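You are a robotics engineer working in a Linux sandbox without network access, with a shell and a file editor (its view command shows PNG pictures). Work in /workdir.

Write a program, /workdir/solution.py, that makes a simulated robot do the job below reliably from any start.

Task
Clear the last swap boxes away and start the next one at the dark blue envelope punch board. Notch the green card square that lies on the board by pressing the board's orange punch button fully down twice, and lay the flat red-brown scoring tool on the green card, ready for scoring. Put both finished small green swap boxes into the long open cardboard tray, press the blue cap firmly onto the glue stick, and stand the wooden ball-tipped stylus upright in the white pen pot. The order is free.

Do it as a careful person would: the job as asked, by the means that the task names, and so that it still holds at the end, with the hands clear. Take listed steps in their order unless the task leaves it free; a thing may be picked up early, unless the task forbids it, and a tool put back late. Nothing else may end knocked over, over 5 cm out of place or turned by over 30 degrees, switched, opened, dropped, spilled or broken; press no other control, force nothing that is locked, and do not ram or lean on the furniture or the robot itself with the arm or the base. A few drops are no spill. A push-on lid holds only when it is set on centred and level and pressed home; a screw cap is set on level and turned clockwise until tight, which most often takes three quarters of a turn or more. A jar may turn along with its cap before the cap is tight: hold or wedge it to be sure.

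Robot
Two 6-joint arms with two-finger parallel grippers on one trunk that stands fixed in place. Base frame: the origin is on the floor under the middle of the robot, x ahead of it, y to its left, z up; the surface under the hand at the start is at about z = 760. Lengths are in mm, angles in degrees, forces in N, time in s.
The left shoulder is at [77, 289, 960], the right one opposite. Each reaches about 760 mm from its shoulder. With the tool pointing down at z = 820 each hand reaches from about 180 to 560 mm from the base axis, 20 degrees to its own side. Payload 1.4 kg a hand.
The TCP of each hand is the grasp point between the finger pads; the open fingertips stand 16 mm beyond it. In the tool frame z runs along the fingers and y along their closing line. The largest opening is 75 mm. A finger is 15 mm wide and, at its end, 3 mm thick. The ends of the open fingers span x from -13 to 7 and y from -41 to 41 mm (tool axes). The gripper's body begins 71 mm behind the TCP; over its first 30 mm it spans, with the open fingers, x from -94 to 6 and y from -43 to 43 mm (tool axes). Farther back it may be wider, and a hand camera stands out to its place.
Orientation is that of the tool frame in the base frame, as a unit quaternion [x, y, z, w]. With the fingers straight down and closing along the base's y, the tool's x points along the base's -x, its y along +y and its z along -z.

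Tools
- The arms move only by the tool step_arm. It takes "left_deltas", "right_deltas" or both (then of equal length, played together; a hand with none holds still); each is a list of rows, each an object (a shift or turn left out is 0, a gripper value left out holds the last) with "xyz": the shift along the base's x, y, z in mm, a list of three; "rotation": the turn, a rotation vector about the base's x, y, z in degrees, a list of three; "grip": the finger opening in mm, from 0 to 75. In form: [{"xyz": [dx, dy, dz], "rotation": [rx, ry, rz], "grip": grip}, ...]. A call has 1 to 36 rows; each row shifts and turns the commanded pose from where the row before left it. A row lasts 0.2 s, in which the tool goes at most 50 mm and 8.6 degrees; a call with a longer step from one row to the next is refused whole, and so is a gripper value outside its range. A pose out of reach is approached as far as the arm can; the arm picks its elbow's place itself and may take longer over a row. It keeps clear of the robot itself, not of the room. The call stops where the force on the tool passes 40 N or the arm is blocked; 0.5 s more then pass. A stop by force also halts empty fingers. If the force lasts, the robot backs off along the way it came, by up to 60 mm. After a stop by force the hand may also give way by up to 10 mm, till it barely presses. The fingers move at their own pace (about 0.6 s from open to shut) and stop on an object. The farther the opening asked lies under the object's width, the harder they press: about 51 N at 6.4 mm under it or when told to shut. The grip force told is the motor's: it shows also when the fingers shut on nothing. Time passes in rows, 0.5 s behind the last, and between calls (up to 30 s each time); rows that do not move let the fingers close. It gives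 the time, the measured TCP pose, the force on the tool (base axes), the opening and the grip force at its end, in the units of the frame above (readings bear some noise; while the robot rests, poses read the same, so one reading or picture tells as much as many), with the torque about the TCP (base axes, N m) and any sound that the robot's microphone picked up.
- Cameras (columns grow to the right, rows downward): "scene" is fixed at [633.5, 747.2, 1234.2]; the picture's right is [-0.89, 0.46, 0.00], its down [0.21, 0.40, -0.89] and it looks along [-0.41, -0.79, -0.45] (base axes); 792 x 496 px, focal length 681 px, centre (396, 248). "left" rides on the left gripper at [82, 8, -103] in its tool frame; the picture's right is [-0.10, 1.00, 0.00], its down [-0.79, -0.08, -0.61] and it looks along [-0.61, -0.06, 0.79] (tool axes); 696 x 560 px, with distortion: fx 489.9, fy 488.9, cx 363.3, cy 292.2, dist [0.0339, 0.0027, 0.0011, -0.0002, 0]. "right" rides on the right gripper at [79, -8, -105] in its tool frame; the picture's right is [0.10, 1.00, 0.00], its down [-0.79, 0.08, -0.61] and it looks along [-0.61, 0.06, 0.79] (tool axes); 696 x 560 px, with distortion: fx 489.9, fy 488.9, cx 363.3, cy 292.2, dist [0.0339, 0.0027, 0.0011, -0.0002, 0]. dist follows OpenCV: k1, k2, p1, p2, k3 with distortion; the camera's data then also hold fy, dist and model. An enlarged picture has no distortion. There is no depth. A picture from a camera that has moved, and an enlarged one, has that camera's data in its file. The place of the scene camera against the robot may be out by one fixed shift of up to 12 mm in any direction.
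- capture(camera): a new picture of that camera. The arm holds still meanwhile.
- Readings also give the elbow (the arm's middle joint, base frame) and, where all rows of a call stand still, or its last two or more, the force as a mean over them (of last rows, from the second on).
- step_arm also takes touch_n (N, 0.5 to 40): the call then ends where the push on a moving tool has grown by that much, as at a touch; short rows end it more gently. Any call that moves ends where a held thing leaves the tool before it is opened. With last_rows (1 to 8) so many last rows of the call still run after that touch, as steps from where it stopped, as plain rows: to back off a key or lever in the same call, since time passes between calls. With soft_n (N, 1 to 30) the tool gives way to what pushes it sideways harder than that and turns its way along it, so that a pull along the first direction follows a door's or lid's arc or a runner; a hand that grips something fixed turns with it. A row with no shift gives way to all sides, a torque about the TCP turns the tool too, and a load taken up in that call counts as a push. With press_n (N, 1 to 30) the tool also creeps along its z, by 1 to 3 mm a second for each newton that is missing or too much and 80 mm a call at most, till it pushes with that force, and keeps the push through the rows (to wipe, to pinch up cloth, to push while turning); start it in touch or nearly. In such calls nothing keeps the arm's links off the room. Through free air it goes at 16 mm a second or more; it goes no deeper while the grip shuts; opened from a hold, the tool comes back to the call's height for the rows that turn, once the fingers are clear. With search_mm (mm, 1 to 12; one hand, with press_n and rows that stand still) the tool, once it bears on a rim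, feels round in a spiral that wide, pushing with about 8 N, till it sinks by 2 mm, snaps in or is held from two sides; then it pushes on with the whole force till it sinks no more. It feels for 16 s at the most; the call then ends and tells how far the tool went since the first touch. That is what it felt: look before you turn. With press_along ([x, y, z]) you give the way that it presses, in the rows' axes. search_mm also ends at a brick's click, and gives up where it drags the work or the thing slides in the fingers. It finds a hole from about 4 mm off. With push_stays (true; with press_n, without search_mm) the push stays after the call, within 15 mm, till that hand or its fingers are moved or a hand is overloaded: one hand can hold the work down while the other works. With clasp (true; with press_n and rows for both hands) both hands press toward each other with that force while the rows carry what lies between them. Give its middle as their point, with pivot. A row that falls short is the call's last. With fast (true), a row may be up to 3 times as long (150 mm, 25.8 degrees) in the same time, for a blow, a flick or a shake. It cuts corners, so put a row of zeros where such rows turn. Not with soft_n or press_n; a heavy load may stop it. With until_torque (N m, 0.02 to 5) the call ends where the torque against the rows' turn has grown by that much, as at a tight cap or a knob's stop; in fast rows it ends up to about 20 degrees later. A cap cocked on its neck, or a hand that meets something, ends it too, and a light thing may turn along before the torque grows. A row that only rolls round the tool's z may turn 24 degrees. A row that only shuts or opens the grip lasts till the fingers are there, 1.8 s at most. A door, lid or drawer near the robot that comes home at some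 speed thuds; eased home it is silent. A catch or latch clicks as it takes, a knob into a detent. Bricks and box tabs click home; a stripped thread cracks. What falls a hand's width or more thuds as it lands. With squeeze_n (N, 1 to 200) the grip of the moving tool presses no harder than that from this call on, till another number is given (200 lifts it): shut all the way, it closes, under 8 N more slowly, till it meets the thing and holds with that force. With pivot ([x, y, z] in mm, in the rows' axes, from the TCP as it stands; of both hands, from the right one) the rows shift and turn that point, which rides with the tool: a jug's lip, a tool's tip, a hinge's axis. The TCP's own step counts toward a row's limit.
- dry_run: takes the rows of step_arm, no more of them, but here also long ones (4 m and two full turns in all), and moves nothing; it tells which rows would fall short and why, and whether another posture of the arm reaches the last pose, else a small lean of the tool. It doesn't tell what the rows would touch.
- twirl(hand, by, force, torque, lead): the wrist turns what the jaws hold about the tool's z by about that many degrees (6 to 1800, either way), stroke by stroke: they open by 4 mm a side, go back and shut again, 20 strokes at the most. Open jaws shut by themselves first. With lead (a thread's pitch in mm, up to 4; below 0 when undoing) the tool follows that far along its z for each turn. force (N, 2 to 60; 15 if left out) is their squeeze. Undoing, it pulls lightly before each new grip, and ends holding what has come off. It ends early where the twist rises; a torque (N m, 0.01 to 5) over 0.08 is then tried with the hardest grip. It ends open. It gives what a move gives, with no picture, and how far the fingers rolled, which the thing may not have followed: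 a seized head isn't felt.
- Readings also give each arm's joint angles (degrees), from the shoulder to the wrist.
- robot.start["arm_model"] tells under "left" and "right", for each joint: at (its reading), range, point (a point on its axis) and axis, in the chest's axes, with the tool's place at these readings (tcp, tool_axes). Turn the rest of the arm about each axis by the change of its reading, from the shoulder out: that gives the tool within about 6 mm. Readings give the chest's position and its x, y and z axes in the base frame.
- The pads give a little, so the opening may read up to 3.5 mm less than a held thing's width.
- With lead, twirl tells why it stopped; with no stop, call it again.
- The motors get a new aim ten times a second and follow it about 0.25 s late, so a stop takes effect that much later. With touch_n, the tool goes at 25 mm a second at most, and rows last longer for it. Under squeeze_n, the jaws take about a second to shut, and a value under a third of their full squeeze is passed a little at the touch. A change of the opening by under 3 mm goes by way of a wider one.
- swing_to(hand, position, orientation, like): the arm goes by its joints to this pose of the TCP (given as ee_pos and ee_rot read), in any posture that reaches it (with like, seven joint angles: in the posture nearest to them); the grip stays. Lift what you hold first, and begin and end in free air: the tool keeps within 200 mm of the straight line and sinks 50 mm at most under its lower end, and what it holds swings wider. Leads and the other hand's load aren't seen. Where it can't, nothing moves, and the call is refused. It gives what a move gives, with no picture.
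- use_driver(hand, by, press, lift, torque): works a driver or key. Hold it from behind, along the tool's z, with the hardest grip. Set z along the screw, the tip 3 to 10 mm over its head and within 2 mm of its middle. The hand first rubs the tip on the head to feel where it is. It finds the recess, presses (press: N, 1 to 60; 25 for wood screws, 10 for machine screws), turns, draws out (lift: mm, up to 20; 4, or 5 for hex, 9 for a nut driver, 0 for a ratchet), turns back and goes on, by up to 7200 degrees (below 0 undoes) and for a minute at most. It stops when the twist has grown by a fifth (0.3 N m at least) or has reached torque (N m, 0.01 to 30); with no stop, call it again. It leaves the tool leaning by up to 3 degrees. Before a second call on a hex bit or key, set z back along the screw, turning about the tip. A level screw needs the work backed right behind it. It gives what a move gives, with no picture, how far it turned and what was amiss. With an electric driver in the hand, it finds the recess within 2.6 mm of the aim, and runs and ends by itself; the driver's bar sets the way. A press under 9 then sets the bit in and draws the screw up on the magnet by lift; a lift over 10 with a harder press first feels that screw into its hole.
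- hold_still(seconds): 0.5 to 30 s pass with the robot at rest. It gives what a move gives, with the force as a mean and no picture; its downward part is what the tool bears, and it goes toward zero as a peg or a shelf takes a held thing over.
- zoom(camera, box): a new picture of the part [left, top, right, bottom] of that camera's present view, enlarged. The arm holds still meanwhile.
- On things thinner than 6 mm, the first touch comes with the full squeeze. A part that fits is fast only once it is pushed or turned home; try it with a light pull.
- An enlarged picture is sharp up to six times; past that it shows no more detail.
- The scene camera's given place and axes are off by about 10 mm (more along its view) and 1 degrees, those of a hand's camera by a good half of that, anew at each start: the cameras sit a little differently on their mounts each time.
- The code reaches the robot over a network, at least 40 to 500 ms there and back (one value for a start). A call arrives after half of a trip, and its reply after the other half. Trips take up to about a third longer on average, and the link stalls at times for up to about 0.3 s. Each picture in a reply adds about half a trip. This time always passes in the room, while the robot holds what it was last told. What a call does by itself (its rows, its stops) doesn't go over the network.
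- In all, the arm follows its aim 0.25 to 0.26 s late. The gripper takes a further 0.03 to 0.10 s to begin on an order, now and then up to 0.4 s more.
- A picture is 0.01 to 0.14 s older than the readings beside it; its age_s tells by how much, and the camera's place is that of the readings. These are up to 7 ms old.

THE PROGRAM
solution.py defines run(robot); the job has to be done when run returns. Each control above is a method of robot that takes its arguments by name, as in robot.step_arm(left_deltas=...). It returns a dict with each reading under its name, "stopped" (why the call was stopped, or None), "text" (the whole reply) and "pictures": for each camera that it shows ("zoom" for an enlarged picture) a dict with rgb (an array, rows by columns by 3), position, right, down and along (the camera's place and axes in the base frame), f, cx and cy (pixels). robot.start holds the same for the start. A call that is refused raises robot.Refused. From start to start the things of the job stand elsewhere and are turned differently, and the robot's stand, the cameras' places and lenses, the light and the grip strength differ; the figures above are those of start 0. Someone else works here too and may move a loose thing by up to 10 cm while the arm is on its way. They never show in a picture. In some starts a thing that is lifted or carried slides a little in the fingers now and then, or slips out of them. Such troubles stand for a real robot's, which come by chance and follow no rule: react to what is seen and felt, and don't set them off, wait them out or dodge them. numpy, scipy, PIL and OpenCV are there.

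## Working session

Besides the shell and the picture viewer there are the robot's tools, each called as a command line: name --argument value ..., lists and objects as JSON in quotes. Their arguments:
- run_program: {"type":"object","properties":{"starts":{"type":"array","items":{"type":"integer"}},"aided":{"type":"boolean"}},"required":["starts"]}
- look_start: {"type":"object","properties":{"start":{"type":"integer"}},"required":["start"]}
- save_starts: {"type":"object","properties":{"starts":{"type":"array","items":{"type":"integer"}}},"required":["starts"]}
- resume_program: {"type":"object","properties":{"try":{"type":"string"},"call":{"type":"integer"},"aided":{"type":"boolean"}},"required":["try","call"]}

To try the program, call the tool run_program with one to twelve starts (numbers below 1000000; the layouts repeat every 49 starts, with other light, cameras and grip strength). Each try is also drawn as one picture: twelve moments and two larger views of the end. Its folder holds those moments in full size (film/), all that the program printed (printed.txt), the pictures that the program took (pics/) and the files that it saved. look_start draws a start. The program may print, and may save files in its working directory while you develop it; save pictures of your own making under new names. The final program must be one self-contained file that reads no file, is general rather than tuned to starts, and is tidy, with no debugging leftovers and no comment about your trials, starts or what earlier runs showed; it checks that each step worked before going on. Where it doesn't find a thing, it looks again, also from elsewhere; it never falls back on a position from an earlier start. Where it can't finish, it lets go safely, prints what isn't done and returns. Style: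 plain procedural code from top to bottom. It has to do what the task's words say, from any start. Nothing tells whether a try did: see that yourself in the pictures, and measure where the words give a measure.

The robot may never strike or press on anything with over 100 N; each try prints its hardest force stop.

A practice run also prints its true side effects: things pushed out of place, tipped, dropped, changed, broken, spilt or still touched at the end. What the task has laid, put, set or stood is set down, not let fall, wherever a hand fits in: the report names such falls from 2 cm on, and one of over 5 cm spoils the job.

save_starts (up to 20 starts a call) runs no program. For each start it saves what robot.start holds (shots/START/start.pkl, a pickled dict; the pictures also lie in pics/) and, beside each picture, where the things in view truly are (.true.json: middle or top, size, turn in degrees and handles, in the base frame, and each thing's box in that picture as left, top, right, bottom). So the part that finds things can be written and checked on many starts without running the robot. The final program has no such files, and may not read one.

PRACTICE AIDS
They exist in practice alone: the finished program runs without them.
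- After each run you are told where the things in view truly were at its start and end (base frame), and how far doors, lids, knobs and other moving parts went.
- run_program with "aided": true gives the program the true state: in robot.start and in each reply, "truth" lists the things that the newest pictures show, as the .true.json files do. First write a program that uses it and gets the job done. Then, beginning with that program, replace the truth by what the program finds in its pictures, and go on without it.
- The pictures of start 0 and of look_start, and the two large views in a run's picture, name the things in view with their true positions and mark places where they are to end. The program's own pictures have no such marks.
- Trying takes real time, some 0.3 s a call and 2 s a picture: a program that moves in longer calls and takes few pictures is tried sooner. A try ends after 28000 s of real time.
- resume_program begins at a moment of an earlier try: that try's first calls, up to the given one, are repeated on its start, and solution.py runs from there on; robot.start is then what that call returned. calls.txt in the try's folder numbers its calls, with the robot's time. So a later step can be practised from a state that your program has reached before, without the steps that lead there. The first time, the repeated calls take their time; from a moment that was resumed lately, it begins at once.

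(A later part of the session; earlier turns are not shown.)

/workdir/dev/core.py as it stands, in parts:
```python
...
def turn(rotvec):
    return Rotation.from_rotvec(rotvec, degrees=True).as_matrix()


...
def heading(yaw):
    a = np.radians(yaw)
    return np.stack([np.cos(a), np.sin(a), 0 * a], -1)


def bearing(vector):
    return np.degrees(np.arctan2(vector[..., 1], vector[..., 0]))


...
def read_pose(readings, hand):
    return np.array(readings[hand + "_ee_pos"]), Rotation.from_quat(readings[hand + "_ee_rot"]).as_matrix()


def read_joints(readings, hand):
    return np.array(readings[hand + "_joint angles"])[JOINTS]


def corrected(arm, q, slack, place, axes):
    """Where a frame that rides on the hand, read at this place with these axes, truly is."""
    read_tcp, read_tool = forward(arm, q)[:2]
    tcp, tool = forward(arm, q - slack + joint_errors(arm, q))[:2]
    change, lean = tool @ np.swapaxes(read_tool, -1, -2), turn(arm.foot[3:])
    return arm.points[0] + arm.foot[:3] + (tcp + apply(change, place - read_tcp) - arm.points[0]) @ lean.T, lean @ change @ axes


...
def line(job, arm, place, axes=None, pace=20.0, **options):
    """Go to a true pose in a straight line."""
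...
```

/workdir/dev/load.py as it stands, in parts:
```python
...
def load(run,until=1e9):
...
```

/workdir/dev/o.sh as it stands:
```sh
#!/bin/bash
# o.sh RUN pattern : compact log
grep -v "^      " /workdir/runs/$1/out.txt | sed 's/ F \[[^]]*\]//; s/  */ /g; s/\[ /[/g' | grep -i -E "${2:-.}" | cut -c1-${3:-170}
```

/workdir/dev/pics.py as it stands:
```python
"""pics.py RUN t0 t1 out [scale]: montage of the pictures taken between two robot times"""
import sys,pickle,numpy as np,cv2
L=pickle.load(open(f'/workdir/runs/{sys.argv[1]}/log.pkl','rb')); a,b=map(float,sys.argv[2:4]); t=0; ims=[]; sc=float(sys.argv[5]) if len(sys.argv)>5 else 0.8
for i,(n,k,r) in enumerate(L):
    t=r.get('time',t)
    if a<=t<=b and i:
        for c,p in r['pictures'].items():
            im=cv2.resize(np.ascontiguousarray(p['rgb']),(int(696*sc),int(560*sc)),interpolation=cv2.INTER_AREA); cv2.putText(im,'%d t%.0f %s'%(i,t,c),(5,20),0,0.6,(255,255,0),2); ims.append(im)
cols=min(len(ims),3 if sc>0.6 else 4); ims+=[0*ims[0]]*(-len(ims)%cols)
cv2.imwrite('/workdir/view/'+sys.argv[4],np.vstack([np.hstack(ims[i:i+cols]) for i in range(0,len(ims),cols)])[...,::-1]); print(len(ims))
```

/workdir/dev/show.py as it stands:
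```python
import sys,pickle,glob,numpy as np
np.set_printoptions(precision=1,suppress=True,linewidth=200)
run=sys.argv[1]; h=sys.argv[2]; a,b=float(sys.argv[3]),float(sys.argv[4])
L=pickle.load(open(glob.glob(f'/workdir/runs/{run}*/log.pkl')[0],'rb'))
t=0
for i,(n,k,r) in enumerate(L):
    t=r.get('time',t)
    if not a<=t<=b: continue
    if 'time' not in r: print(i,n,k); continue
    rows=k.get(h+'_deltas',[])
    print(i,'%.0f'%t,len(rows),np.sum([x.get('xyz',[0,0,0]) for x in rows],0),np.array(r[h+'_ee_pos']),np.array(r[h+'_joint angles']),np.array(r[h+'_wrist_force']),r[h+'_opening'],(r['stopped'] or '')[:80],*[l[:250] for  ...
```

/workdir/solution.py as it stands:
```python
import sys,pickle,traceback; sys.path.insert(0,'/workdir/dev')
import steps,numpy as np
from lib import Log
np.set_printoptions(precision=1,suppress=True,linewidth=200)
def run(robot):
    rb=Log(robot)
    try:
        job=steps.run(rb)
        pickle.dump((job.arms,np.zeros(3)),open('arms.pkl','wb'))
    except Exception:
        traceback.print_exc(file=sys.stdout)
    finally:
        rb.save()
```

```bash
cd /workdir; (ulimit -v 3400000; timeout 120 python dev/pics.py 056_start201 288 336 s201.png 0.7; timeout 120 python dev/show.py 056_start201 right 300 336 | cut -c1-200); cat dev/t_move.py; cat dev/x_sty.py
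```

```text
6
194 300 2 [ 0.3 -1.3 -4. ] [ 420.6 -341.8  787. ] [-15.1  47.3   0.   86.8  53.7  76.6  20.4] [-4.5  1.6  1. ] 23.0 
195 301 2 [ 0.1 -0.6 -4. ] [ 421.1 -342.4  783. ] [-15.1  47.9   0.   86.8  53.2  76.6  20.4] [-3.5  1.3  1.7] 23.0 
196 302 2 [-0.3  0.  -4. ] [ 423.4 -342.9  779.6] [-15.1  48.3   0.   86.8  52.3  76.6  20.4] [-1.6  0.4  2. ] 23.0 
197 303 2 [-1.9  0.4 -4. ] [ 423.6 -343.   778.8] [-15.1  48.4   0.   86.8  52.1  76.6  20.4] [ 2.1 -0.8  3. ] 23.0 
198 304 2 [-2.1  0.5 -4. ] [ 423.9 -343.2  778.5] [-15.1  48.1   0.   87.3  51.4  76.6  20.3] [ 5.5 -2.3  4.9] 22.8 
199 305 2 [ 6.6 -2.8  3.5] [ 424.4 -342.2  778.7] [-14.9  48.    0.   87.4  51.4  76.8  20.4] [ 4.7 -1.7  1.3] 22.8 
200 306 2 [0 0 0] [ 424.3 -343.3  777.8] [-15.1  48.1   0.   87.3  51.3  76.8  20.4] [-1.7  0.7  3.7] 13.0 
201 308 2 [-2.6  0.5 -3. ] [ 424.5 -343.9  777.8] [-15.1  48.    0.   87.5  51.   76.8  20.4] [ 6.3 -2.4  3.5] 13.0 
202 308 2 [-2.6  2.2 -3. ] [ 424.2 -342.6  777.7] [-15.   47.4   0.   88.6  49.9  76.8  20.4] [ 4.7 -1.6  5.2] 13.0 
203 310 2 [-2.4  0.4 -3. ] [ 424.1 -342.8  777.4] [-15.   46.9   0.   89.3  49.1  76.8  20.4] [ 3.5 -0.7  8. ] 12.9 
204 311 2 [ 7.3 -3.   8.1] [ 423.9 -343.   778.1] [-15.   46.9   0.   89.1  49.4  76.8  20.3] [-1.5  0.1  3.5] 13.0 
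205 312 2 [0 0 0] [ 424.4 -343.5  777.9] [-15.   47.    0.   89.1  49.4  76.9  20.2] [-3.2  0.3  3.5] 6.7 
206 313 5 [ 4.1 -1.  72.6] [ 425.  -344.2  835.6] [-15.   41.5   0.   84.3  60.   77.1  20.3] [ 1.1 -0.5 -2.2] 6.7 
207 317 13 [  5.  117.9 189.1] [ 434.4 -228.4 1026.5] [  8.7  14.    0.   78.6  65.6  81.6 -13.5] [ 1.4 -0.2 -0.5] 6.7 
208 capture {'camera': 'right'}
209 320 10 [ 62.7 139.9 -53.1] [498.1 -90.1 984.7] [ 26.6   6.6   0.  123.3 -19.2  94.2   4.8] [ 0.1 -0.5  2.6] 6.6 
210 322 8 [  -3.8    1.7 -100.9] [495.3 -86.1 883.4] [ 27.3  21.4   0.  132.8 -42.9  94.7   5.1] [ 0.8 -0.7  1.7] 6.6 
211 323 2 [ 0.2 -2.9 -4. ] [494.1 -87.8 877.9] [ 27.2  22.1   0.  133.3 -43.9  94.5   5.1] [-1.7 -0.3  3.4] 6.6 
212 324 2 [ 0.5 -0.3 -4. ] [494.5 -88.  874.8] [ 27.1  22.8   0.  133.5 -44.9  94.5   5. ] [0.2 0.9 2.2] 6.6 
213 325 2 [ 0.4 -0.7 -4. ] [494.6 -88.3 870.4] [ 27.1  23.7   0.  133.5 -45.7  94.4   5. ] [-0.3  1.7  1. ] 6.6 
214 326 2 [ 0.3 -0.5 -4. ] [495.6 -87.6 868.2] [ 27.1  24.4   0.  133.6 -46.7  94.4   5. ] [-1.3  0.   2.2] 6.6 
215 327 2 [-0.5 -1.  -4. ] [496.5 -87.7 867.8] [ 26.9  24.9   0.  133.9 -48.4  94.2   5. ] [-0.4  1.7  3.6] 6.6 
216 328 2 [-1.  -1.5 -3.6] [496.8 -88.2 867.3] [ 26.8  25.3   0.  134.5 -50.1  94.    5. ] [0.2 1.7 3.6] 6.6 
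217 329 2 [3.1 6.2 9.4] [495.7 -86.1 868. ] [ 27.1  25.3   0.  134.5 -50.3  94.1   5. ] [-3.  -1.9 -0.2] 6.6 
218 330 2 [0 0 0] [496.1 -86.4 867.7] [ 27.   25.4   0.  134.6 -50.5  94.    5. ] [-1.  -0.7  2.9] 18.4 
219 332 6 [ 5.3  0.2 61.4] [498.9 -88.5 916.5] [ 26.7  16.4   0.  131.7 -38.8  94.    4.9] [-0.2 -0.4 -4. ] 18.4 
220 335 13 [-83.  -44.9 103.9] [ 415.7 -133.3 1031.1] [23.7 29.   0.  55.3 83.7 86.8  0.6] [-5.  -1.4 -3.1] 75.1 
221 capture {'camera': 'right'}
"""planner under mover: t_move.py seed n kinds"""
import os,sys,pickle,time,copy,glob; sys.path.insert(0,'/workdir/dev')
from steps import *
np.set_printoptions(precision=0,suppress=True,linewidth=200)
seed,n=int(sys.argv[1]),int(sys.argv[2]); rng=np.random.default_rng(seed)
from truth import things
from aided import truths
JOBS=[pickle.load(open(f,'rb')) for f in sorted(glob.glob('/workdir/ds/job_*.pk'))]
def free(job,name):
    t=job.things[name]; tops,r=BULKS[kind_of(name)]; P=placed(np.reshape(tops,(-1,3)),t)
    card=job.things['card'].place
    if (P[:,0]-r<card[0]-130).any(): return False
    if (np.abs(P[:,:2]-card[:2]-[6,0])<[93+r+5,134+r+5]).all(1).any(): return False
    if (np.abs(((P-job.things['tray'].place)@turn(job.things['tray'].yaw*UP))[:,:2])<[100+r+5,65+r+5]).all(1).any(): return False
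    O=obstacles(job,job.arms['left'],name)
    O=O[O[:,3]>TABLE+15.5] if 0 else O
    d=np.linalg.norm(P[:,None,:2]-O[:,:2],axis=-1)-O[:,2]*(O[:,2]<80)-r
    return d.min()>float(os.environ.get('GAP',12))
for k in range(n):
  for name in sys.argv[3].split(','):
    i=rng.integers(len(JOBS)); job=copy.deepcopy(JOBS[i]); t=job.things[name]; p0=t.place.copy(); c=job.things['card'].place
    job.clutter=[(c[0]+218+dx,c[1]-325+dy+o,16,824) for dx in range(-40,60,16) for dy in (-10,10) for o in (0,-109,-226)]
    if name=='tool': job.things['stylus']=job.things['pot']
    for _ in range(100):
        t.place=p0+(rng.uniform(60,100)*heading(rng.uniform(0,360)) if not os.environ.get('STILL') else 0)
        if free(job,name) or os.environ.get('STILL'): break
    else: continue
    t0=time.time(); job.clutter=[(c[0]+218+dx,c[1]-325+dy+o,16,824) for dx in range(-72,60,16) for dy in (-36,-18,0,18,36) for o in (0,-109,-226)]
    try:
        P=best_plan(job,name); g=P.grip
        print(name[:3],'OK',i,t.place[:2],P.arm.hand[0],'RELAY'*(P.drops is board_drops),'y%d t%d r%d a%d sc%.0f'%(*g[YAW:OPENING],rate(job,P.arm,name,g,HOVER)),'%.0fs'%(time.time()-t0),flush=True)
    except Trouble as e: print(name[:3],'FAIL',i,t.place[:2],'%.0f'%t.yaw,'shoulder',min(np.linalg.norm((t.place-a.points[0])[:2]) for a in job.arms.values()).round(),'pot',(job.things['pot'].place-t.place)[:2],'stick',(job.things['stick'].place-t.place)[:2],flush=True)
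import sys,pickle,traceback; sys.path.insert(0,'/workdir/dev')
import core,steps,numpy as np
np.set_printoptions(precision=1,suppress=True,linewidth=200)
steps.CHORES={'stylus':steps.CHORES['stylus']}
plain=core.send; state={'after':0}
class Done(Exception): pass
def send(job,arm,rows,**o):
    s=plain(job,arm,rows,**o)
    p,R=core.hand_pose(job,arm)
    held=job.held and job.held.goal=='pot' and p[2]<900 and np.linalg.norm((p-job.things['pot'].place)[:2])<40
    if held: state['after']=2
    elif state['after']: state['after']-=1
    else: return s
    T={}
    for cam in (arm.hand,'scene'):
        for t in job.robot.capture(camera=cam)['truth']:
            if 'centre' in t: T[t['name']]=t
        if 'ball stylus' in T and 'pen pot' in T: break
    if 'ball stylus' in T and 'pen pot' in T:
        st,pot=T['ball stylus'],T['pen pot']
        if 'p0' not in state:
            state['p0']=np.array(pot['centre'])*[1,1,0]; state['R']=core.turn(core.bearing(R[:,2])*core.UP); state['y']=core.bearing(R[:,2])
            print('X potest',(job.things['pot'].place-state['p0'])@state['R'],file=job.out)
        f=lambda v:(np.array(v)-state['p0'])@state['R']
        print('X',arm.hand[0],'tcp',f(p),'tilt %.1f'%np.degrees(np.arccos(-R[2,2])),'o',job.now[arm.hand+'_opening'],'Fz',job.now[arm.hand+'_wrist_force'][2],'| sty',f(st['centre']),'lean',90-st['tilt'],'yaw %.0f'%core.wrap(st['yaw']-state['y'],180),st['foot_top_z'][0],'| pot',f(pot['centre']),pot['tilt'],file=job.out)
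    if not held and not state['after']: raise Done()
    return s
core.send=send
def run(robot):
    try: steps.run(robot)
    except Done: pass
    except Exception: traceback.print_exc(file=sys.stdout)
```

View /workdir/view/s201.png

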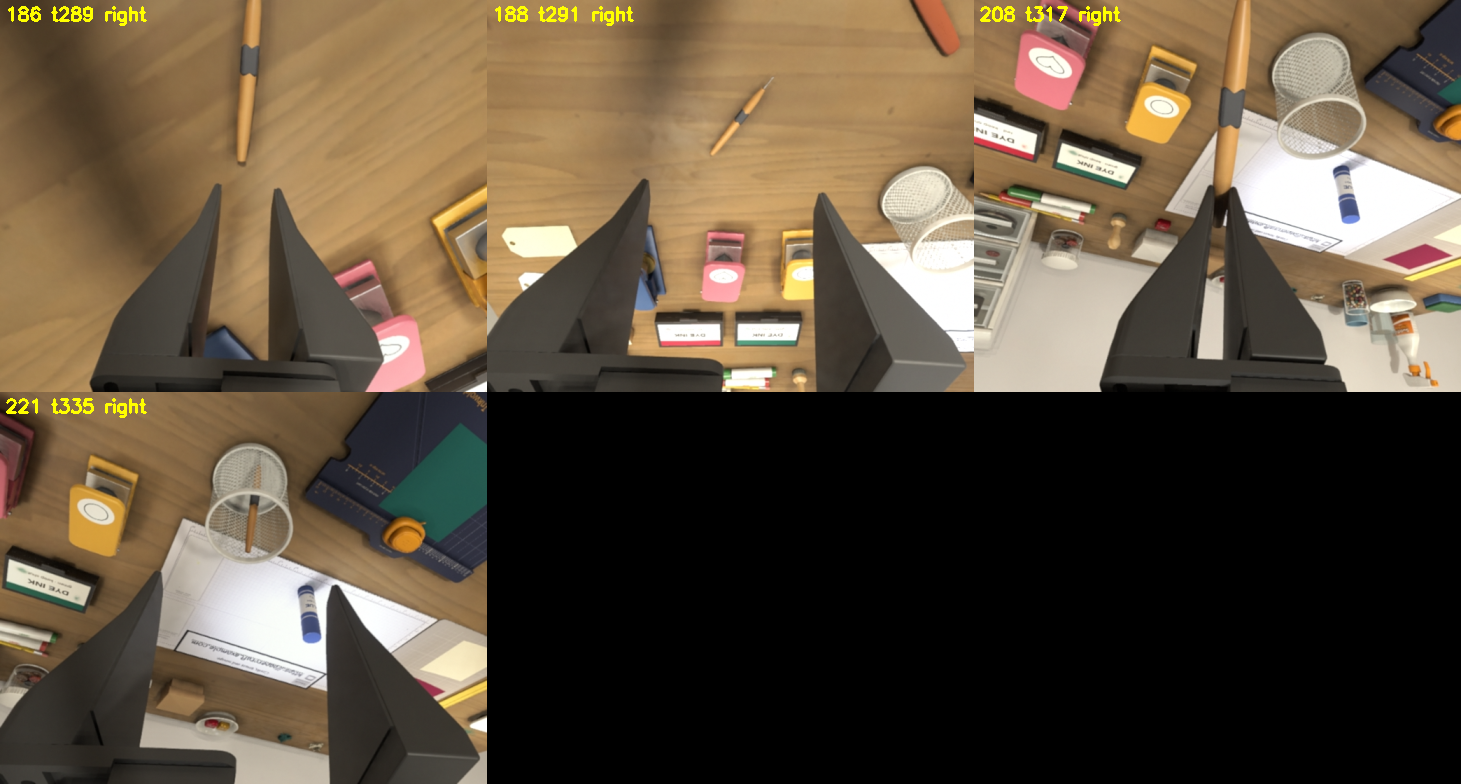

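```bash
cd /workdir; sed -n 206,222p runs/056_start201/calls.txt | cut -c1-150; (ulimit -v 3400000; python - <<'E'
import pickle
L=pickle.load(open('/workdir/runs/056_start201/log.pkl','rb'))
pickle.dump({i:(n,k) for i,(n,k,r) in enumerate(L) if 205<=i<=222},open('/workdir/dev/calls201.pkl','wb'))
for i in range(207,212): print(i,L[i][0],L[i][2].get('time'))
E
)
cat > dev/x_201.py <<'E'
import sys,pickle; sys.path.insert(0,'/workdir/dev')
import core,numpy as np
np.set_printoptions(precision=1,suppress=True,linewidth=200)
C=pickle.load(open('/workdir/dev/calls201.pkl','rb'))
arms=pickle.load(open('/workdir/runs/056_start201/arms.pkl','rb'))[0]
R0=core.turn(21*core.UP)
f=lambda v:(np.array(v)-[490,-95,0])@R0
def tell(robot,r,tag):
    T={}
    for cam in ('right','scene'):
        for t in robot.capture(camera=cam)['truth']:
            if 'centre' in t: T[t['name']]=t
        if 'ball stylus' in T and 'pen pot' in T: break
    a=arms['right']; p,R=core.corrected(a,core.read_joints(r,'right'),0,*core.read_pose(r,'right'))
    st,pot=T['ball stylus'],T['pen pot']
    print(tag,'tcp',f(p),'tilt %.1f yaw %.0f'%(np.degrees(np.arccos(-R[2,2])),core.bearing(R[:,2])),'o',r['right_opening'],'| sty',f(st['centre']),'lean',90-st['tilt'],'yaw',st['yaw'],st['foot_top_z'],'| pot',f(pot['centre']),pot['tilt'])
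def run(robot):
    for i in range(210,220):
        r=robot.step_arm(**C[i][1]); tell(robot,r,i)
E
cp dev/x_201.py solution.py
```

```text
206 313.4 s step_arm
207 316.7 s step_arm
208 316.8 s capture
209 319.6 s step_arm
210 321.8 s step_arm
211 322.8 s step_arm
212 323.8 s step_arm
213 324.8 s step_arm
214 325.9 s step_arm
215 326.9 s step_arm
216 328.0 s step_arm
217 329.0 s step_arm
218 330.2 s step_arm
219 332.0 s step_arm
220 335.3 s step_arm
221 335.4 s capture
222 340.6 s step_arm
207 step_arm 316.7
208 capture None
209 step_arm 319.6
210 step_arm 321.8
211 step_arm 322.8
```

resume_program --try "056_start201" --call 209 --aided true

```text
start 201: the program ran to its end; ended at 334 s after 20 calls; force stops 0; side effects: none; picture: runs/057_start201/film.png
truly, at the start (base frame, mm): orange punch button middle [449.0, 100.0, 787.0], slid to -0.0 (shut 0.0, open 8.0); swap box middle [599.0, 265.0, 773.0], turned -90.0 degrees; cardboard tray top [398.0, 390.0, 764.0], turned -128.0 degrees; swap box middle [599.0, 175.0, 773.0], turned -90.0 degrees; glue stick middle [599.0, 65.0, 804.0], turned -90.0 degrees; scoring tool middle [283.0, -154.0, 763.0], turned -135.0 degrees; card square middle [385.0, 100.0, 768.0]; ball stylus middle [391.0, -316.0, 764.0], turned 144.0 degrees; pen pot top [490.0, -95.0, 764.0], turned -90.0 degrees; envelope punch board middle [391.0, 99.0, 771.0], turned -90.0 degrees; cardboard tray middle [398.0, 390.0, 774.0], turned -128.0 degrees; pen pot middle [490.0, -95.0, 809.0], turned -90.0 degrees; card square middle [604.0, 436.0, 763.0]; glue stick cap middle [600.0, -20.0, 778.0], turned -90.0 degrees; circle punch lever middle [597.0, -226.0, 802.0], turned to -0.0 degrees (shut 0.0, open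 7.0); craft mat middle [681.0, 415.0, 761.0], turned -86.0 degrees
truly, at the end (base frame, mm): orange punch button middle [450.0, 100.0, 787.0], slid to -0.0 (shut 0.0, open 8.0); swap box middle [371.0, 355.0, 773.0], turned -69.0 degrees; cardboard tray top [399.0, 390.0, 764.0], turned -128.0 degrees; swap box middle [424.0, 424.0, 773.0], turned -69.0 degrees; glue stick middle [599.0, 65.0, 804.0], turned -90.0 degrees; scoring tool middle [283.0, -154.0, 763.0], turned -135.0 degrees; card square middle [385.0, 100.0, 768.0]; ball stylus middle [488.0, -91.0, 806.0], turned -160.0 degrees; pen pot top [490.0, -95.0, 764.0], turned -90.0 degrees; pen pot middle [490.0, -95.0, 809.0], turned -90.0 degrees; glue stick cap middle [599.0, 65.0, 838.0], turned -91.0 degrees; circle punch lever middle [597.0, -226.0, 802.0], turned to -0.0 degrees (shut 0.0, open 7.0); circle punch middle [603.0, -225.0, 775.0], turned -86.0 degrees; envelope punch board middle [391.0, 99.0, 771.0], turned -90.0 degrees; heart punch lever middle [604.0, -335.0, 803.0], turned to -0.0 degrees (shut 0.0, open 7.0); grid paper pad middle [699.0, 85.0, 762.0], turned -86.0 degrees
truly, parts that move: orange punch button slides from 0 (shut) to 8 (open) mm: -0 at the start, -0 to 8 on the way, -0 at the end; circle punch lever turns from 0 (shut) to 7 (open) degrees: -0 at the start, -0 to -0 on the way, -0 at the end; heart punch lever turns from 0 (shut) to 7 (open) degrees: -0 at the start, -0 to -0 on the way, -0 at the end; flower embosser lever turns from 0 (shut) to 7 (open) degrees: -0 at the start, -0 to -0 on the way, -0 at the end; kitchen scale tare button slides from 0 (shut) to 2 (open) mm: -0 at the start, -0 to -0 on the way, -0 at the end
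210 tcp [ 11.8  -3.  871.1] tilt 65.9 yaw 20 o 6.5 | sty [ 13.7   2.2 830. ] lean 17 yaw -165.0 [777.0, 883.0] | pot [  0.   0. 809.] 0
211 tcp [ 10.4  -4.1 867.3] tilt 65.9 yaw 20 o 6.5 | sty [ 12.8   2.6 826. ] lean 17 yaw -165.0 [773.0, 879.0] | pot [  0.   0. 809.] 0
212 tcp [ 10.2  -4.6 863. ] tilt 65.9 yaw 20 o 6.5 | sty [ 11.8   3.  822. ] lean 17 yaw -165.0 [768.0, 875.0] | pot [  0.   0. 809.] 0
213 tcp [ 10.4  -4.7 858.2] tilt 65.7 yaw 20 o 6.5 | sty [ 11.5   2.  817. ] lean 17 yaw -165.0 [764.0, 870.0] | pot [  0.   0. 809.] 0
214 tcp [ 11.8  -4.5 856.8] tilt 66.1 yaw 20 o 6.5 | sty [ 13.7   2.2 816. ] lean 18 yaw -164.0 [763.0, 869.0] | pot [  0.   0. 809.] 0
215 tcp [ 12.9  -4.7 856.1] tilt 66.9 yaw 20 o 6.5 | sty [ 13.7   2.2 815. ] lean 19 yaw -164.0 [763.0, 868.0] | pot [  0.   0. 809.] 0
216 tcp [ 13.1  -6.  855.2] tilt 67.7 yaw 20 o 6.5 | sty [ 14.6   1.9 815. ] lean 19 yaw -166.0 [762.0, 868.0] | pot [  0.   0. 809.] 0
217 tcp [ 13.1  -3.6 855.9] tilt 67.7 yaw 20 o 6.5 | sty [ 14.6   1.9 815. ] lean 19 yaw -166.0 [762.0, 868.0] | pot [  0.   0. 809.] 0
218 tcp [ 12.6  -3.7 854.7] tilt 67.4 yaw 21 o 18.6 | sty [ -0.4   4.5 806. ] lean 40 yaw -160.0 [761.0, 850.0] | pot [  0.   0. 809.] 0
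219 tcp [ 14.3  -5.7 904.8] tilt 68.0 yaw 20 o 18.6 | sty [ -0.4   4.5 806. ] lean 40 yaw -160.0 [761.0, 850.0] | pot [  0.   0. 809.] 0
```

```bash
cd /workdir; python - <<'E'
s=open('dev/x_201.py').read()
s=s[:s.index('def run(robot):')]+'''def run(robot):
    for i in range(210,214):
        r=robot.step_arm(**C[i][1])
    tell(robot,r,i)
    r=robot.step_arm(**C[218][1]); tell(robot,r,'open')
    r=robot.hold_still(seconds=10); tell(robot,r,'wait')
'''
open('solution.py','w').write(s)
E
```

```text
(no output)
```

resume_program --try "056_start201" --call 209 --aided true

```text
start 201: the program ran to its end; ended at 337 s after 9 calls; force stops 0; side effects: none; picture: runs/058_start201/film.png
truly, at the start (base frame, mm): orange punch button middle [449.0, 100.0, 787.0], slid to -0.0 (shut 0.0, open 8.0); swap box middle [599.0, 265.0, 773.0], turned -90.0 degrees; cardboard tray top [398.0, 390.0, 764.0], turned -128.0 degrees; swap box middle [599.0, 175.0, 773.0], turned -90.0 degrees; glue stick middle [599.0, 65.0, 804.0], turned -90.0 degrees; scoring tool middle [283.0, -154.0, 763.0], turned -135.0 degrees; card square middle [385.0, 100.0, 768.0]; ball stylus middle [391.0, -316.0, 764.0], turned 144.0 degrees; pen pot top [490.0, -95.0, 764.0], turned -90.0 degrees; envelope punch board middle [391.0, 99.0, 771.0], turned -90.0 degrees; cardboard tray middle [398.0, 390.0, 774.0], turned -128.0 degrees; pen pot middle [490.0, -95.0, 809.0], turned -90.0 degrees; card square middle [604.0, 436.0, 763.0]; glue stick cap middle [600.0, -20.0, 778.0], turned -90.0 degrees; circle punch lever middle [597.0, -226.0, 802.0], turned to -0.0 degrees (shut 0.0, open 7.0); craft mat middle [681.0, 415.0, 761.0], turned -86.0 degrees
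truly, at the end (base frame, mm): orange punch button middle [450.0, 100.0, 787.0], slid to -0.0 (shut 0.0, open 8.0); swap box middle [371.0, 355.0, 773.0], turned -69.0 degrees; cardboard tray top [399.0, 390.0, 764.0], turned -128.0 degrees; swap box middle [424.0, 424.0, 773.0], turned -69.0 degrees; glue stick middle [599.0, 65.0, 804.0], turned -90.0 degrees; scoring tool middle [283.0, -154.0, 763.0], turned -135.0 degrees; card square middle [385.0, 100.0, 768.0]; ball stylus middle [488.0, -91.0, 806.0], turned -156.0 degrees; pen pot top [490.0, -95.0, 764.0], turned -90.0 degrees; pen pot middle [490.0, -95.0, 809.0], turned -90.0 degrees; circle punch lever middle [597.0, -226.0, 802.0], turned to -0.0 degrees (shut 0.0, open 7.0); glue stick cap middle [599.0, 65.0, 838.0], turned -91.0 degrees; circle punch middle [603.0, -225.0, 775.0], turned -86.0 degrees; envelope punch board middle [391.0, 99.0, 771.0], turned -90.0 degrees; heart punch lever middle [604.0, -335.0, 803.0], turned to -0.0 degrees (shut 0.0, open 7.0); grid paper pad middle [699.0, 85.0, 762.0], turned -86.0 degrees
truly, parts that move: orange punch button slides from 0 (shut) to 8 (open) mm: -0 at the start, -0 to -0 on the way, -0 at the end; circle punch lever turns from 0 (shut) to 7 (open) degrees: -0 at the start, -0 to -0 on the way, -0 at the end; heart punch lever turns from 0 (shut) to 7 (open) degrees: -0 at the start, -0 to -0 on the way, -0 at the end
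213 tcp [ 10.7  -4.8 859.7] tilt 65.8 yaw 20 o 6.0 | sty [ 11.5   2.  816. ] lean 17 yaw -163.0 [763.0, 869.0] | pot [  0.   0. 809.] 0
open tcp [ 11.2  -4.9 858.6] tilt 66.0 yaw 20 o 18.7 | sty [ -0.4   4.5 806. ] lean 17 yaw -156.0 [760.0, 851.0] | pot [  0.   0. 809.] 0
wait tcp [ 11.   -5.4 858.2] tilt 65.8 yaw 20 o 18.7 | sty [ -0.4   4.5 806. ] lean 17 yaw -156.0 [760.0, 851.0] | pot [  0.   0. 809.] 0
```

```bash
cd /workdir; cat > dev/t_lean.py <<'E'
import sys,pickle,re; sys.path.insert(0,'/workdir/dev')
from core import *
np.set_printoptions(precision=1,suppress=True,linewidth=200)
T={156:((453,-205),(440,-184),(439,-183)),197:((453,-165),(440,-146),(440,-145)),199:((438,-155),(419,-163),(416,-164)),201:((488,-91),(490,-95),(490,-95)),207:((416,-133),(395,-142),(390,-145)),222:((494,-171),(480,-152),(480,-152)),224:((359,-158),(343,-176),(339,-178)),227:((402,-164),(390,-145),(390,-145)),230:((374,-203),(363,-182),(362,-179)),231:((424,-124),(410,-106),(409,-105))}
s=int(sys.argv[1]); d=f'/workdir/runs/056_start{s}/'
O=open(d+'out.txt').read().split('\n'); i=[k for k,l in enumerate(O) if 'shut stylus' in l][-1]; j=[k for k in range(i,len(O)) if 'eased' in O[k]][0]
h={'l':'left','r':'right'}[O[i].split()[1]]; arm=pickle.load(open(d+'arms.pkl','rb'))[0][h]
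g=np.array(re.search(r'\[(.*?)\]',O[i]).group(1).split(),float)
L=[r for n,k,r in pickle.load(open(d+'log.pkl','rb')) if 'time' in r and h+'_ee_pos' in r]
def pose(line):
    t=float(line.split()[0]); r=min(L,key=lambda r:abs(r['time']-t)); return corrected(arm,read_joints(r,h),0,*read_pose(r,h))
tl=lambda R:np.degrees(np.arctan2(-R[2,0],-R[2,2]))
p0,R0=pose(O[i]); p1,R1=pose(O[j]); u=heading(bearing(R1[:,2]))[:2]; c,e,b=map(np.array,T[s])
print(s,h[0],'grip',g[[0,3,4,5,6]],'tilt at grip %.1f at release %.1f -> lean %.1f'%(tl(R0),tl(R1),90-tl(R1)+tl(R0)),'| final c %.1f pot moved %.1f'%((c-e)@u,(e-b)@u),'foot before %.1f'%(((c-e)@u-19.6)/0.44))
E
for s in 156 197 199 201 207 222 224 227 230 231; do (ulimit -v 3400000; timeout 100 python dev/t_lean.py $s); done
```

```text
156 l grip [ 29.5   0.  -18.    0.    0. ] tilt at grip -17.9 at release 59.0 -> lean 13.0 | final c 24.7 pot moved 1.4 foot before 11.5
197 l grip [-34.3 180.  -12.    0.    0. ] tilt at grip -12.3 at release 66.7 -> lean 11.0 | final c 23.0 pot moved 0.8 foot before 7.8
199 r grip [-35.5 180.  -18.    7.    0. ] tilt at grip -16.9 at release 60.6 -> lean 12.4 | final c 20.6 pot moved 3.2 foot before 2.3
201 r grip [-34.3 180.  -12.    7.    0. ] tilt at grip -10.3 at release 67.6 -> lean 12.1 | final c -0.5 pot moved 0.0 foot before -45.6
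207 r grip [-35.5 180.  -18.    0.    0. ] tilt at grip -17.6 at release 61.4 -> lean 11.0 | final c 22.8 pot moved 5.7 foot before 7.3
222 l grip [-35.5 180.  -18.    0.    0. ] tilt at grip -18.2 at release 62.0 -> lean 9.9 | final c 23.6 pot moved 0.0 foot before 9.1
224 r grip [ 29.5   0.  -18.    0.   -7. ] tilt at grip -17.5 at release 61.4 -> lean 11.0 | final c 24.1 pot moved 4.1 foot before 10.2
227 l grip [-35.5 180.  -18.    0.    0. ] tilt at grip -16.9 at release 60.6 -> lean 12.5 | final c 22.4 pot moved 0.0 foot before 6.5
230 l grip [ 29.5   0.  -18.    0.    0. ] tilt at grip -17.8 at release 60.8 -> lean 11.4 | final c 23.5 pot moved 3.0 foot before 8.9
231 l grip [-35.5 180.  -18.    0.    0. ] tilt at grip -17.6 at release 61.4 -> lean 11.0 | final c 22.8 pot moved 1.4 foot before 7.2
```

```bash
cd /workdir; for d in runs/053_*; do echo $d; grep "shut stylus" $d/out.txt | tail -1 | cut -c1-100; grep "^X" $d/out.txt | sed -n '1p;2p' | cut -c1-170;  grep "^X" $d/out.txt | tail -3 | head -2| cut -c1-170; done; bash dev/o.sh 052_start30 "shut stylus|down|eased|sighted pot" 200 | tail -7
```

```text
runs/053_start128
341 l shut stylus [ 29.5   0.   18.6   0.  -18.    0.    0.   23.   -3. ] [376.1  18.8 786. ] F [-1.
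X potest [ -1.1   0.2 760. ]
X l tcp [ 12.2   1.  865.3] tilt 60.0 o 6.0 Fz 2.6 | sty [ 22.2   0.4 835. ] lean 11 yaw -7 780.0 | pot [  0.   0. 809.] 0
X l tcp [ 14.8   0.8 848.5] tilt 61.9 o 18.4 Fz 0.9 | sty [ 29.4   0.3 817. ] lean 12 yaw -1 763.0 | pot [  3.6  -0.1 809. ] 0
X l tcp [ 15.8   1.  896.9] tilt 62.1 o 18.4 Fz -4.0 | sty [ 29.4   0.3 817. ] lean 12 yaw -1 763.0 | pot [  3.6  -0.1 809. ] 0
runs/053_start19
167 r shut stylus [-35.5   0.   18.6 180.  -18.    0.    0.   23.   -0. ] [ 412.7 -259.8  778.9] F [
X potest [  1.6  -0.  760. ]
X r tcp [ 15.7   0.7 866.9] tilt 63.0 o 7.1 Fz 2.4 | sty [ 22.5   0.3 832. ] lean 8 yaw 4 778.0 | pot [  0.   0. 809.] 0
X r tcp [ 18.2   0.1 852.9] tilt 65.1 o 19.2 Fz 2.2 | sty [ 29.8   3.  817. ] lean 10 yaw 16 763.0 | pot [  4.4   0.5 809. ] 0
X r tcp [ 20.7   0.5 905.3] tilt 65.8 o 19.2 Fz -2.7 | sty [ 29.8   3.  817. ] lean 10 yaw 16 763.0 | pot [  4.4   0.5 809. ] 0
runs/053_start21
200 l shut stylus [-35.5   0.   18.6 180.  -18.    0.    0.   23.   -0. ] [344.9 -17.4 785.9] F [ 1.
X potest [ -1.4  -0.2 760. ]
X l tcp [  8.4   2.3 868.6] tilt 63.1 o 7.3 Fz 2.1 | sty [ 18.9   2.6 835. ] lean 8 yaw -10 780.0 | pot [  0.   0. 809.] 0
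X l tcp [ 11.1  -0.1 851.6] tilt 65.0 o 19.3 Fz 1.0 | sty [ 27.4  -0.9 817. ] lean 11 yaw -9 763.0 | pot [  2.2  -0.3 809. ] 0
X l tcp [ 12.3  -0.1 898.5] tilt 64.8 o 19.3 Fz -2.5 | sty [ 27.4  -0.9 817. ] lean 11 yaw -9 763.0 | pot [  2.2  -0.3 809. ] 0
runs/053_start23
148 r shut stylus [-35.5   0.   18.6 180.  -18.    0.    0.   23.   -0. ] [ 360.6 -274.   779.7] F [
X potest [  1.2  -0.9 760. ]
X r tcp [  9.8   0.8 871.3] tilt 62.9 o 6.5 Fz 2.2 | sty [ 15.3   2.6 830. ] lean 9 yaw -10 776.0 | pot [  0.   0. 809.] 0
X r tcp [ 14.5  -0.8 858.5] tilt 64.5 o 18.5 Fz 0.5 | sty [ 27.4  -1.1 816. ] lean 15 yaw -11 763.0 | pot [  4.4  -0.7 809. ] 0
X r tcp [ 15.3  -0.7 910.1] tilt 64.8 o 18.5 Fz -2.9 | sty [ 27.4  -1.1 816. ] lean 15 yaw -11 763.0 | pot [  4.4  -0.7 809. ] 0
runs/053_start30
192 l shut stylus [-35.5   0.   18.6 180.  -18.    0.    0.   23.   -0. ] [342.6 -66.3 785.3] F [ 0.
X potest [  0.6   0.8 760. ]
X l tcp [  8.8   2.7 869.6] tilt 62.5 o 7.6 Fz 1.7 | sty [ 19.2   1.1 837. ] lean 9 yaw 8 783.0 | pot [  0.   0. 809.] 0
X l tcp [ 13.7   1.  850.2] tilt 64.0 o 19.3 Fz 1.0 | sty [ 27.2   0.3 817. ] lean 9 yaw 7 763.0 | pot [  1.4   0.2 809. ] 0
X l tcp [ 13.8   0.7 897.8] tilt 64.2 o 19.3 Fz -2.9 | sty [ 27.2   0.3 817. ] lean 9 yaw 7 763.0 | pot [  1.4   0.2 809. ] 0
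runs/053_start79
206 l shut stylus [-35.5   0.   18.6 180.  -18.    0.    0.   23.   -0. ] [342.1 -65.2 785.5] F [-1.
X potest [ -0.1   0.7 760. ]
X l tcp [ 12.    1.2 870.1] tilt 63.4 o 7.5 Fz 2.7 | sty [ 22.5  -0.9 837. ] lean 8 yaw 10 783.0 | pot [  0.   0. 809.] 0
X l tcp [ 11.9   0.3 850.8] tilt 65.4 o 19.4 Fz 0.9 | sty [ 26.4   1.2 817. ] lean 9 yaw 16 763.0 | pot [  1.4   0.3 809. ] 0
X l tcp [ 12.    0.3 900. ] tilt 65.6 o 19.4 Fz -3.2 | sty [ 26.4   1.2 817. ] lean 9 yaw 16 763.0 | pot [  1.4   0.3 809. ] 0
340 r eased [343.3 -61.8 787.8] o 7.7 
386 l shut stylus [-35.5 0. 18.6 180. -18. 0. 0. 23. -0. ] [344.7 -65.5 785.3] o 7.6 
392 l sighted pot [401.5 -156.5 760. ] [2.5 -2. 0. ] 0 0.45 [252.9 -103.6 1017.5] o 7.6 
407 l down -4.364882196983444 [-34.7 0. 17.6 180. -18. 0. 0. 23. 0. ] [410.5 -169.4 849.1] o 7.6 
408 l eased [410.9 -169.2 849.5] o 7.6 
494 r down -0.06938165655640205 [-4.1 0. 19.3 180. 0. 0. 0. 34. 0. ] [378.4 54.1 790.4] o 16.6 
495 r eased [378. 54.7 790.7] o 16.6 
```

```bash
cd /workdir; for d in runs/04[3-7]_* runs/05[1-6]_*; do [ -f $d/out.txt ] && echo "$(basename $d) $(grep 'shut stylus' $d/out.txt | tail -1 | sed 's/shut stylus//; s/  */ /g' | cut -d']' -f1)"; done | awk '{$2=""; print}' | column -c 200; echo; grep -h "sighted" runs/05[1-6]_*/out.txt | python -c "
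import sys,re,numpy as np
for l in sys.stdin:
    m=re.findall(r'\[(.*?)\]',l)
    if 'NO' not in l:
        d=np.array(m[1].split(),float)
        if np.linalg.norm(d[:2])>30: print(l[:90].strip())
"
```

```text
438 l sighted tool [ 348.5 -160.   760. ] [ 88.  -17.5   0. ] 1 0.64 [ 253.6 -139.9  839.
206 l sighted second box [612.5 172.  764. ] [64. 45.  0.] -11 0.64 [468.6 160.2 981.9] F
462 r sighted tool [ 338. -317.  760.] [ 21.  -62.5   0. ] -5 0.89 [ 287.4 -260.   840.4]
201 l sighted second box [577. 122. 764.] [ 75. -53.   0.] 0 0.57 [418.4 206.  983.1] F [
114 r sighted stylus [ 464.5 -326.   760. ] [-11.5 -69.5   0. ] -3 0.79 [ 435.3 -266.3  83
202 l sighted second box [600.   84.5 764. ] [ 50. -39.   0.] 0 0.51 [524.3 122.8 847.2] F
231 l sighted second box [548.5 251.5 764. ] [-1.5 74.5  0. ] 0 0.64 [531.  178.2 839.4] F
380 r sighted stylus [ 326.5 -359.5  760. ] [-94.5 -14.5   0. ] 3 0.84 [ 404.6 -388.1  840
372 l sighted tool [ 304.5 -203.5  760. ] [ 57.5 -49.5   0. ] -1 0.73 [ 227.3 -146.   839.
436 r sighted tool [ 274. -325.  760.] [-26.5 -71.5   0. ] -3 0.64 [ 300.3 -257.4  834.5]
302 r sighted stylus [ 418.  -312.5  760. ] [15.5 56.   0. ] -1 0.76 [ 394.7 -368.5  835.1
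443 r sighted tool [ 281.  -158.5  760. ] [-59.5  10.    0. ] -5 0.84 [ 289.  -199.7 1008.
308 r sighted stylus [ 342.5 -362.5  760. ] [-41. -88.   0.] 4 0.81 [ 364.4 -261.2  833.8]
234 l sighted second box [629.5  94.5 764. ] [ 83. -32.   0.] -7 0.66 [543.4 125.3 850.7]bash: column: command not found
```

```bash
cd /workdir; for d in runs/04[3-7]_* runs/05[1-6]_*; do [ -f $d/out.txt ] && echo "$(basename $d) $(grep 'shut stylus' $d/out.txt | tail -1 | sed 's/shut stylus//; s/\[/ /; s/  */ /g' | cut -d']' -f1)"; done | awk '{ if ($9+0!=0 || ($4>-20 && $4<20) || $8>-10) print $1,$3,"x",$4,"tilt",$8,"roll",$9,"aside",$10; else n++} END {print n, "plain"}'
```

```text
043_start28 r x 29.5 tilt -18. roll 7. aside 0.
043_start54 r x -34.3 tilt -12. roll 7. aside 0.
047_start6 r x -35.5 tilt -18. roll -7. aside 0.
055_start156 l x -34.3 tilt -12. roll 7. aside 7.
056_start199 r x -35.5 tilt -18. roll 7. aside 0.
056_start201 r x -34.3 tilt -12. roll 7. aside 0.
62 plain
```

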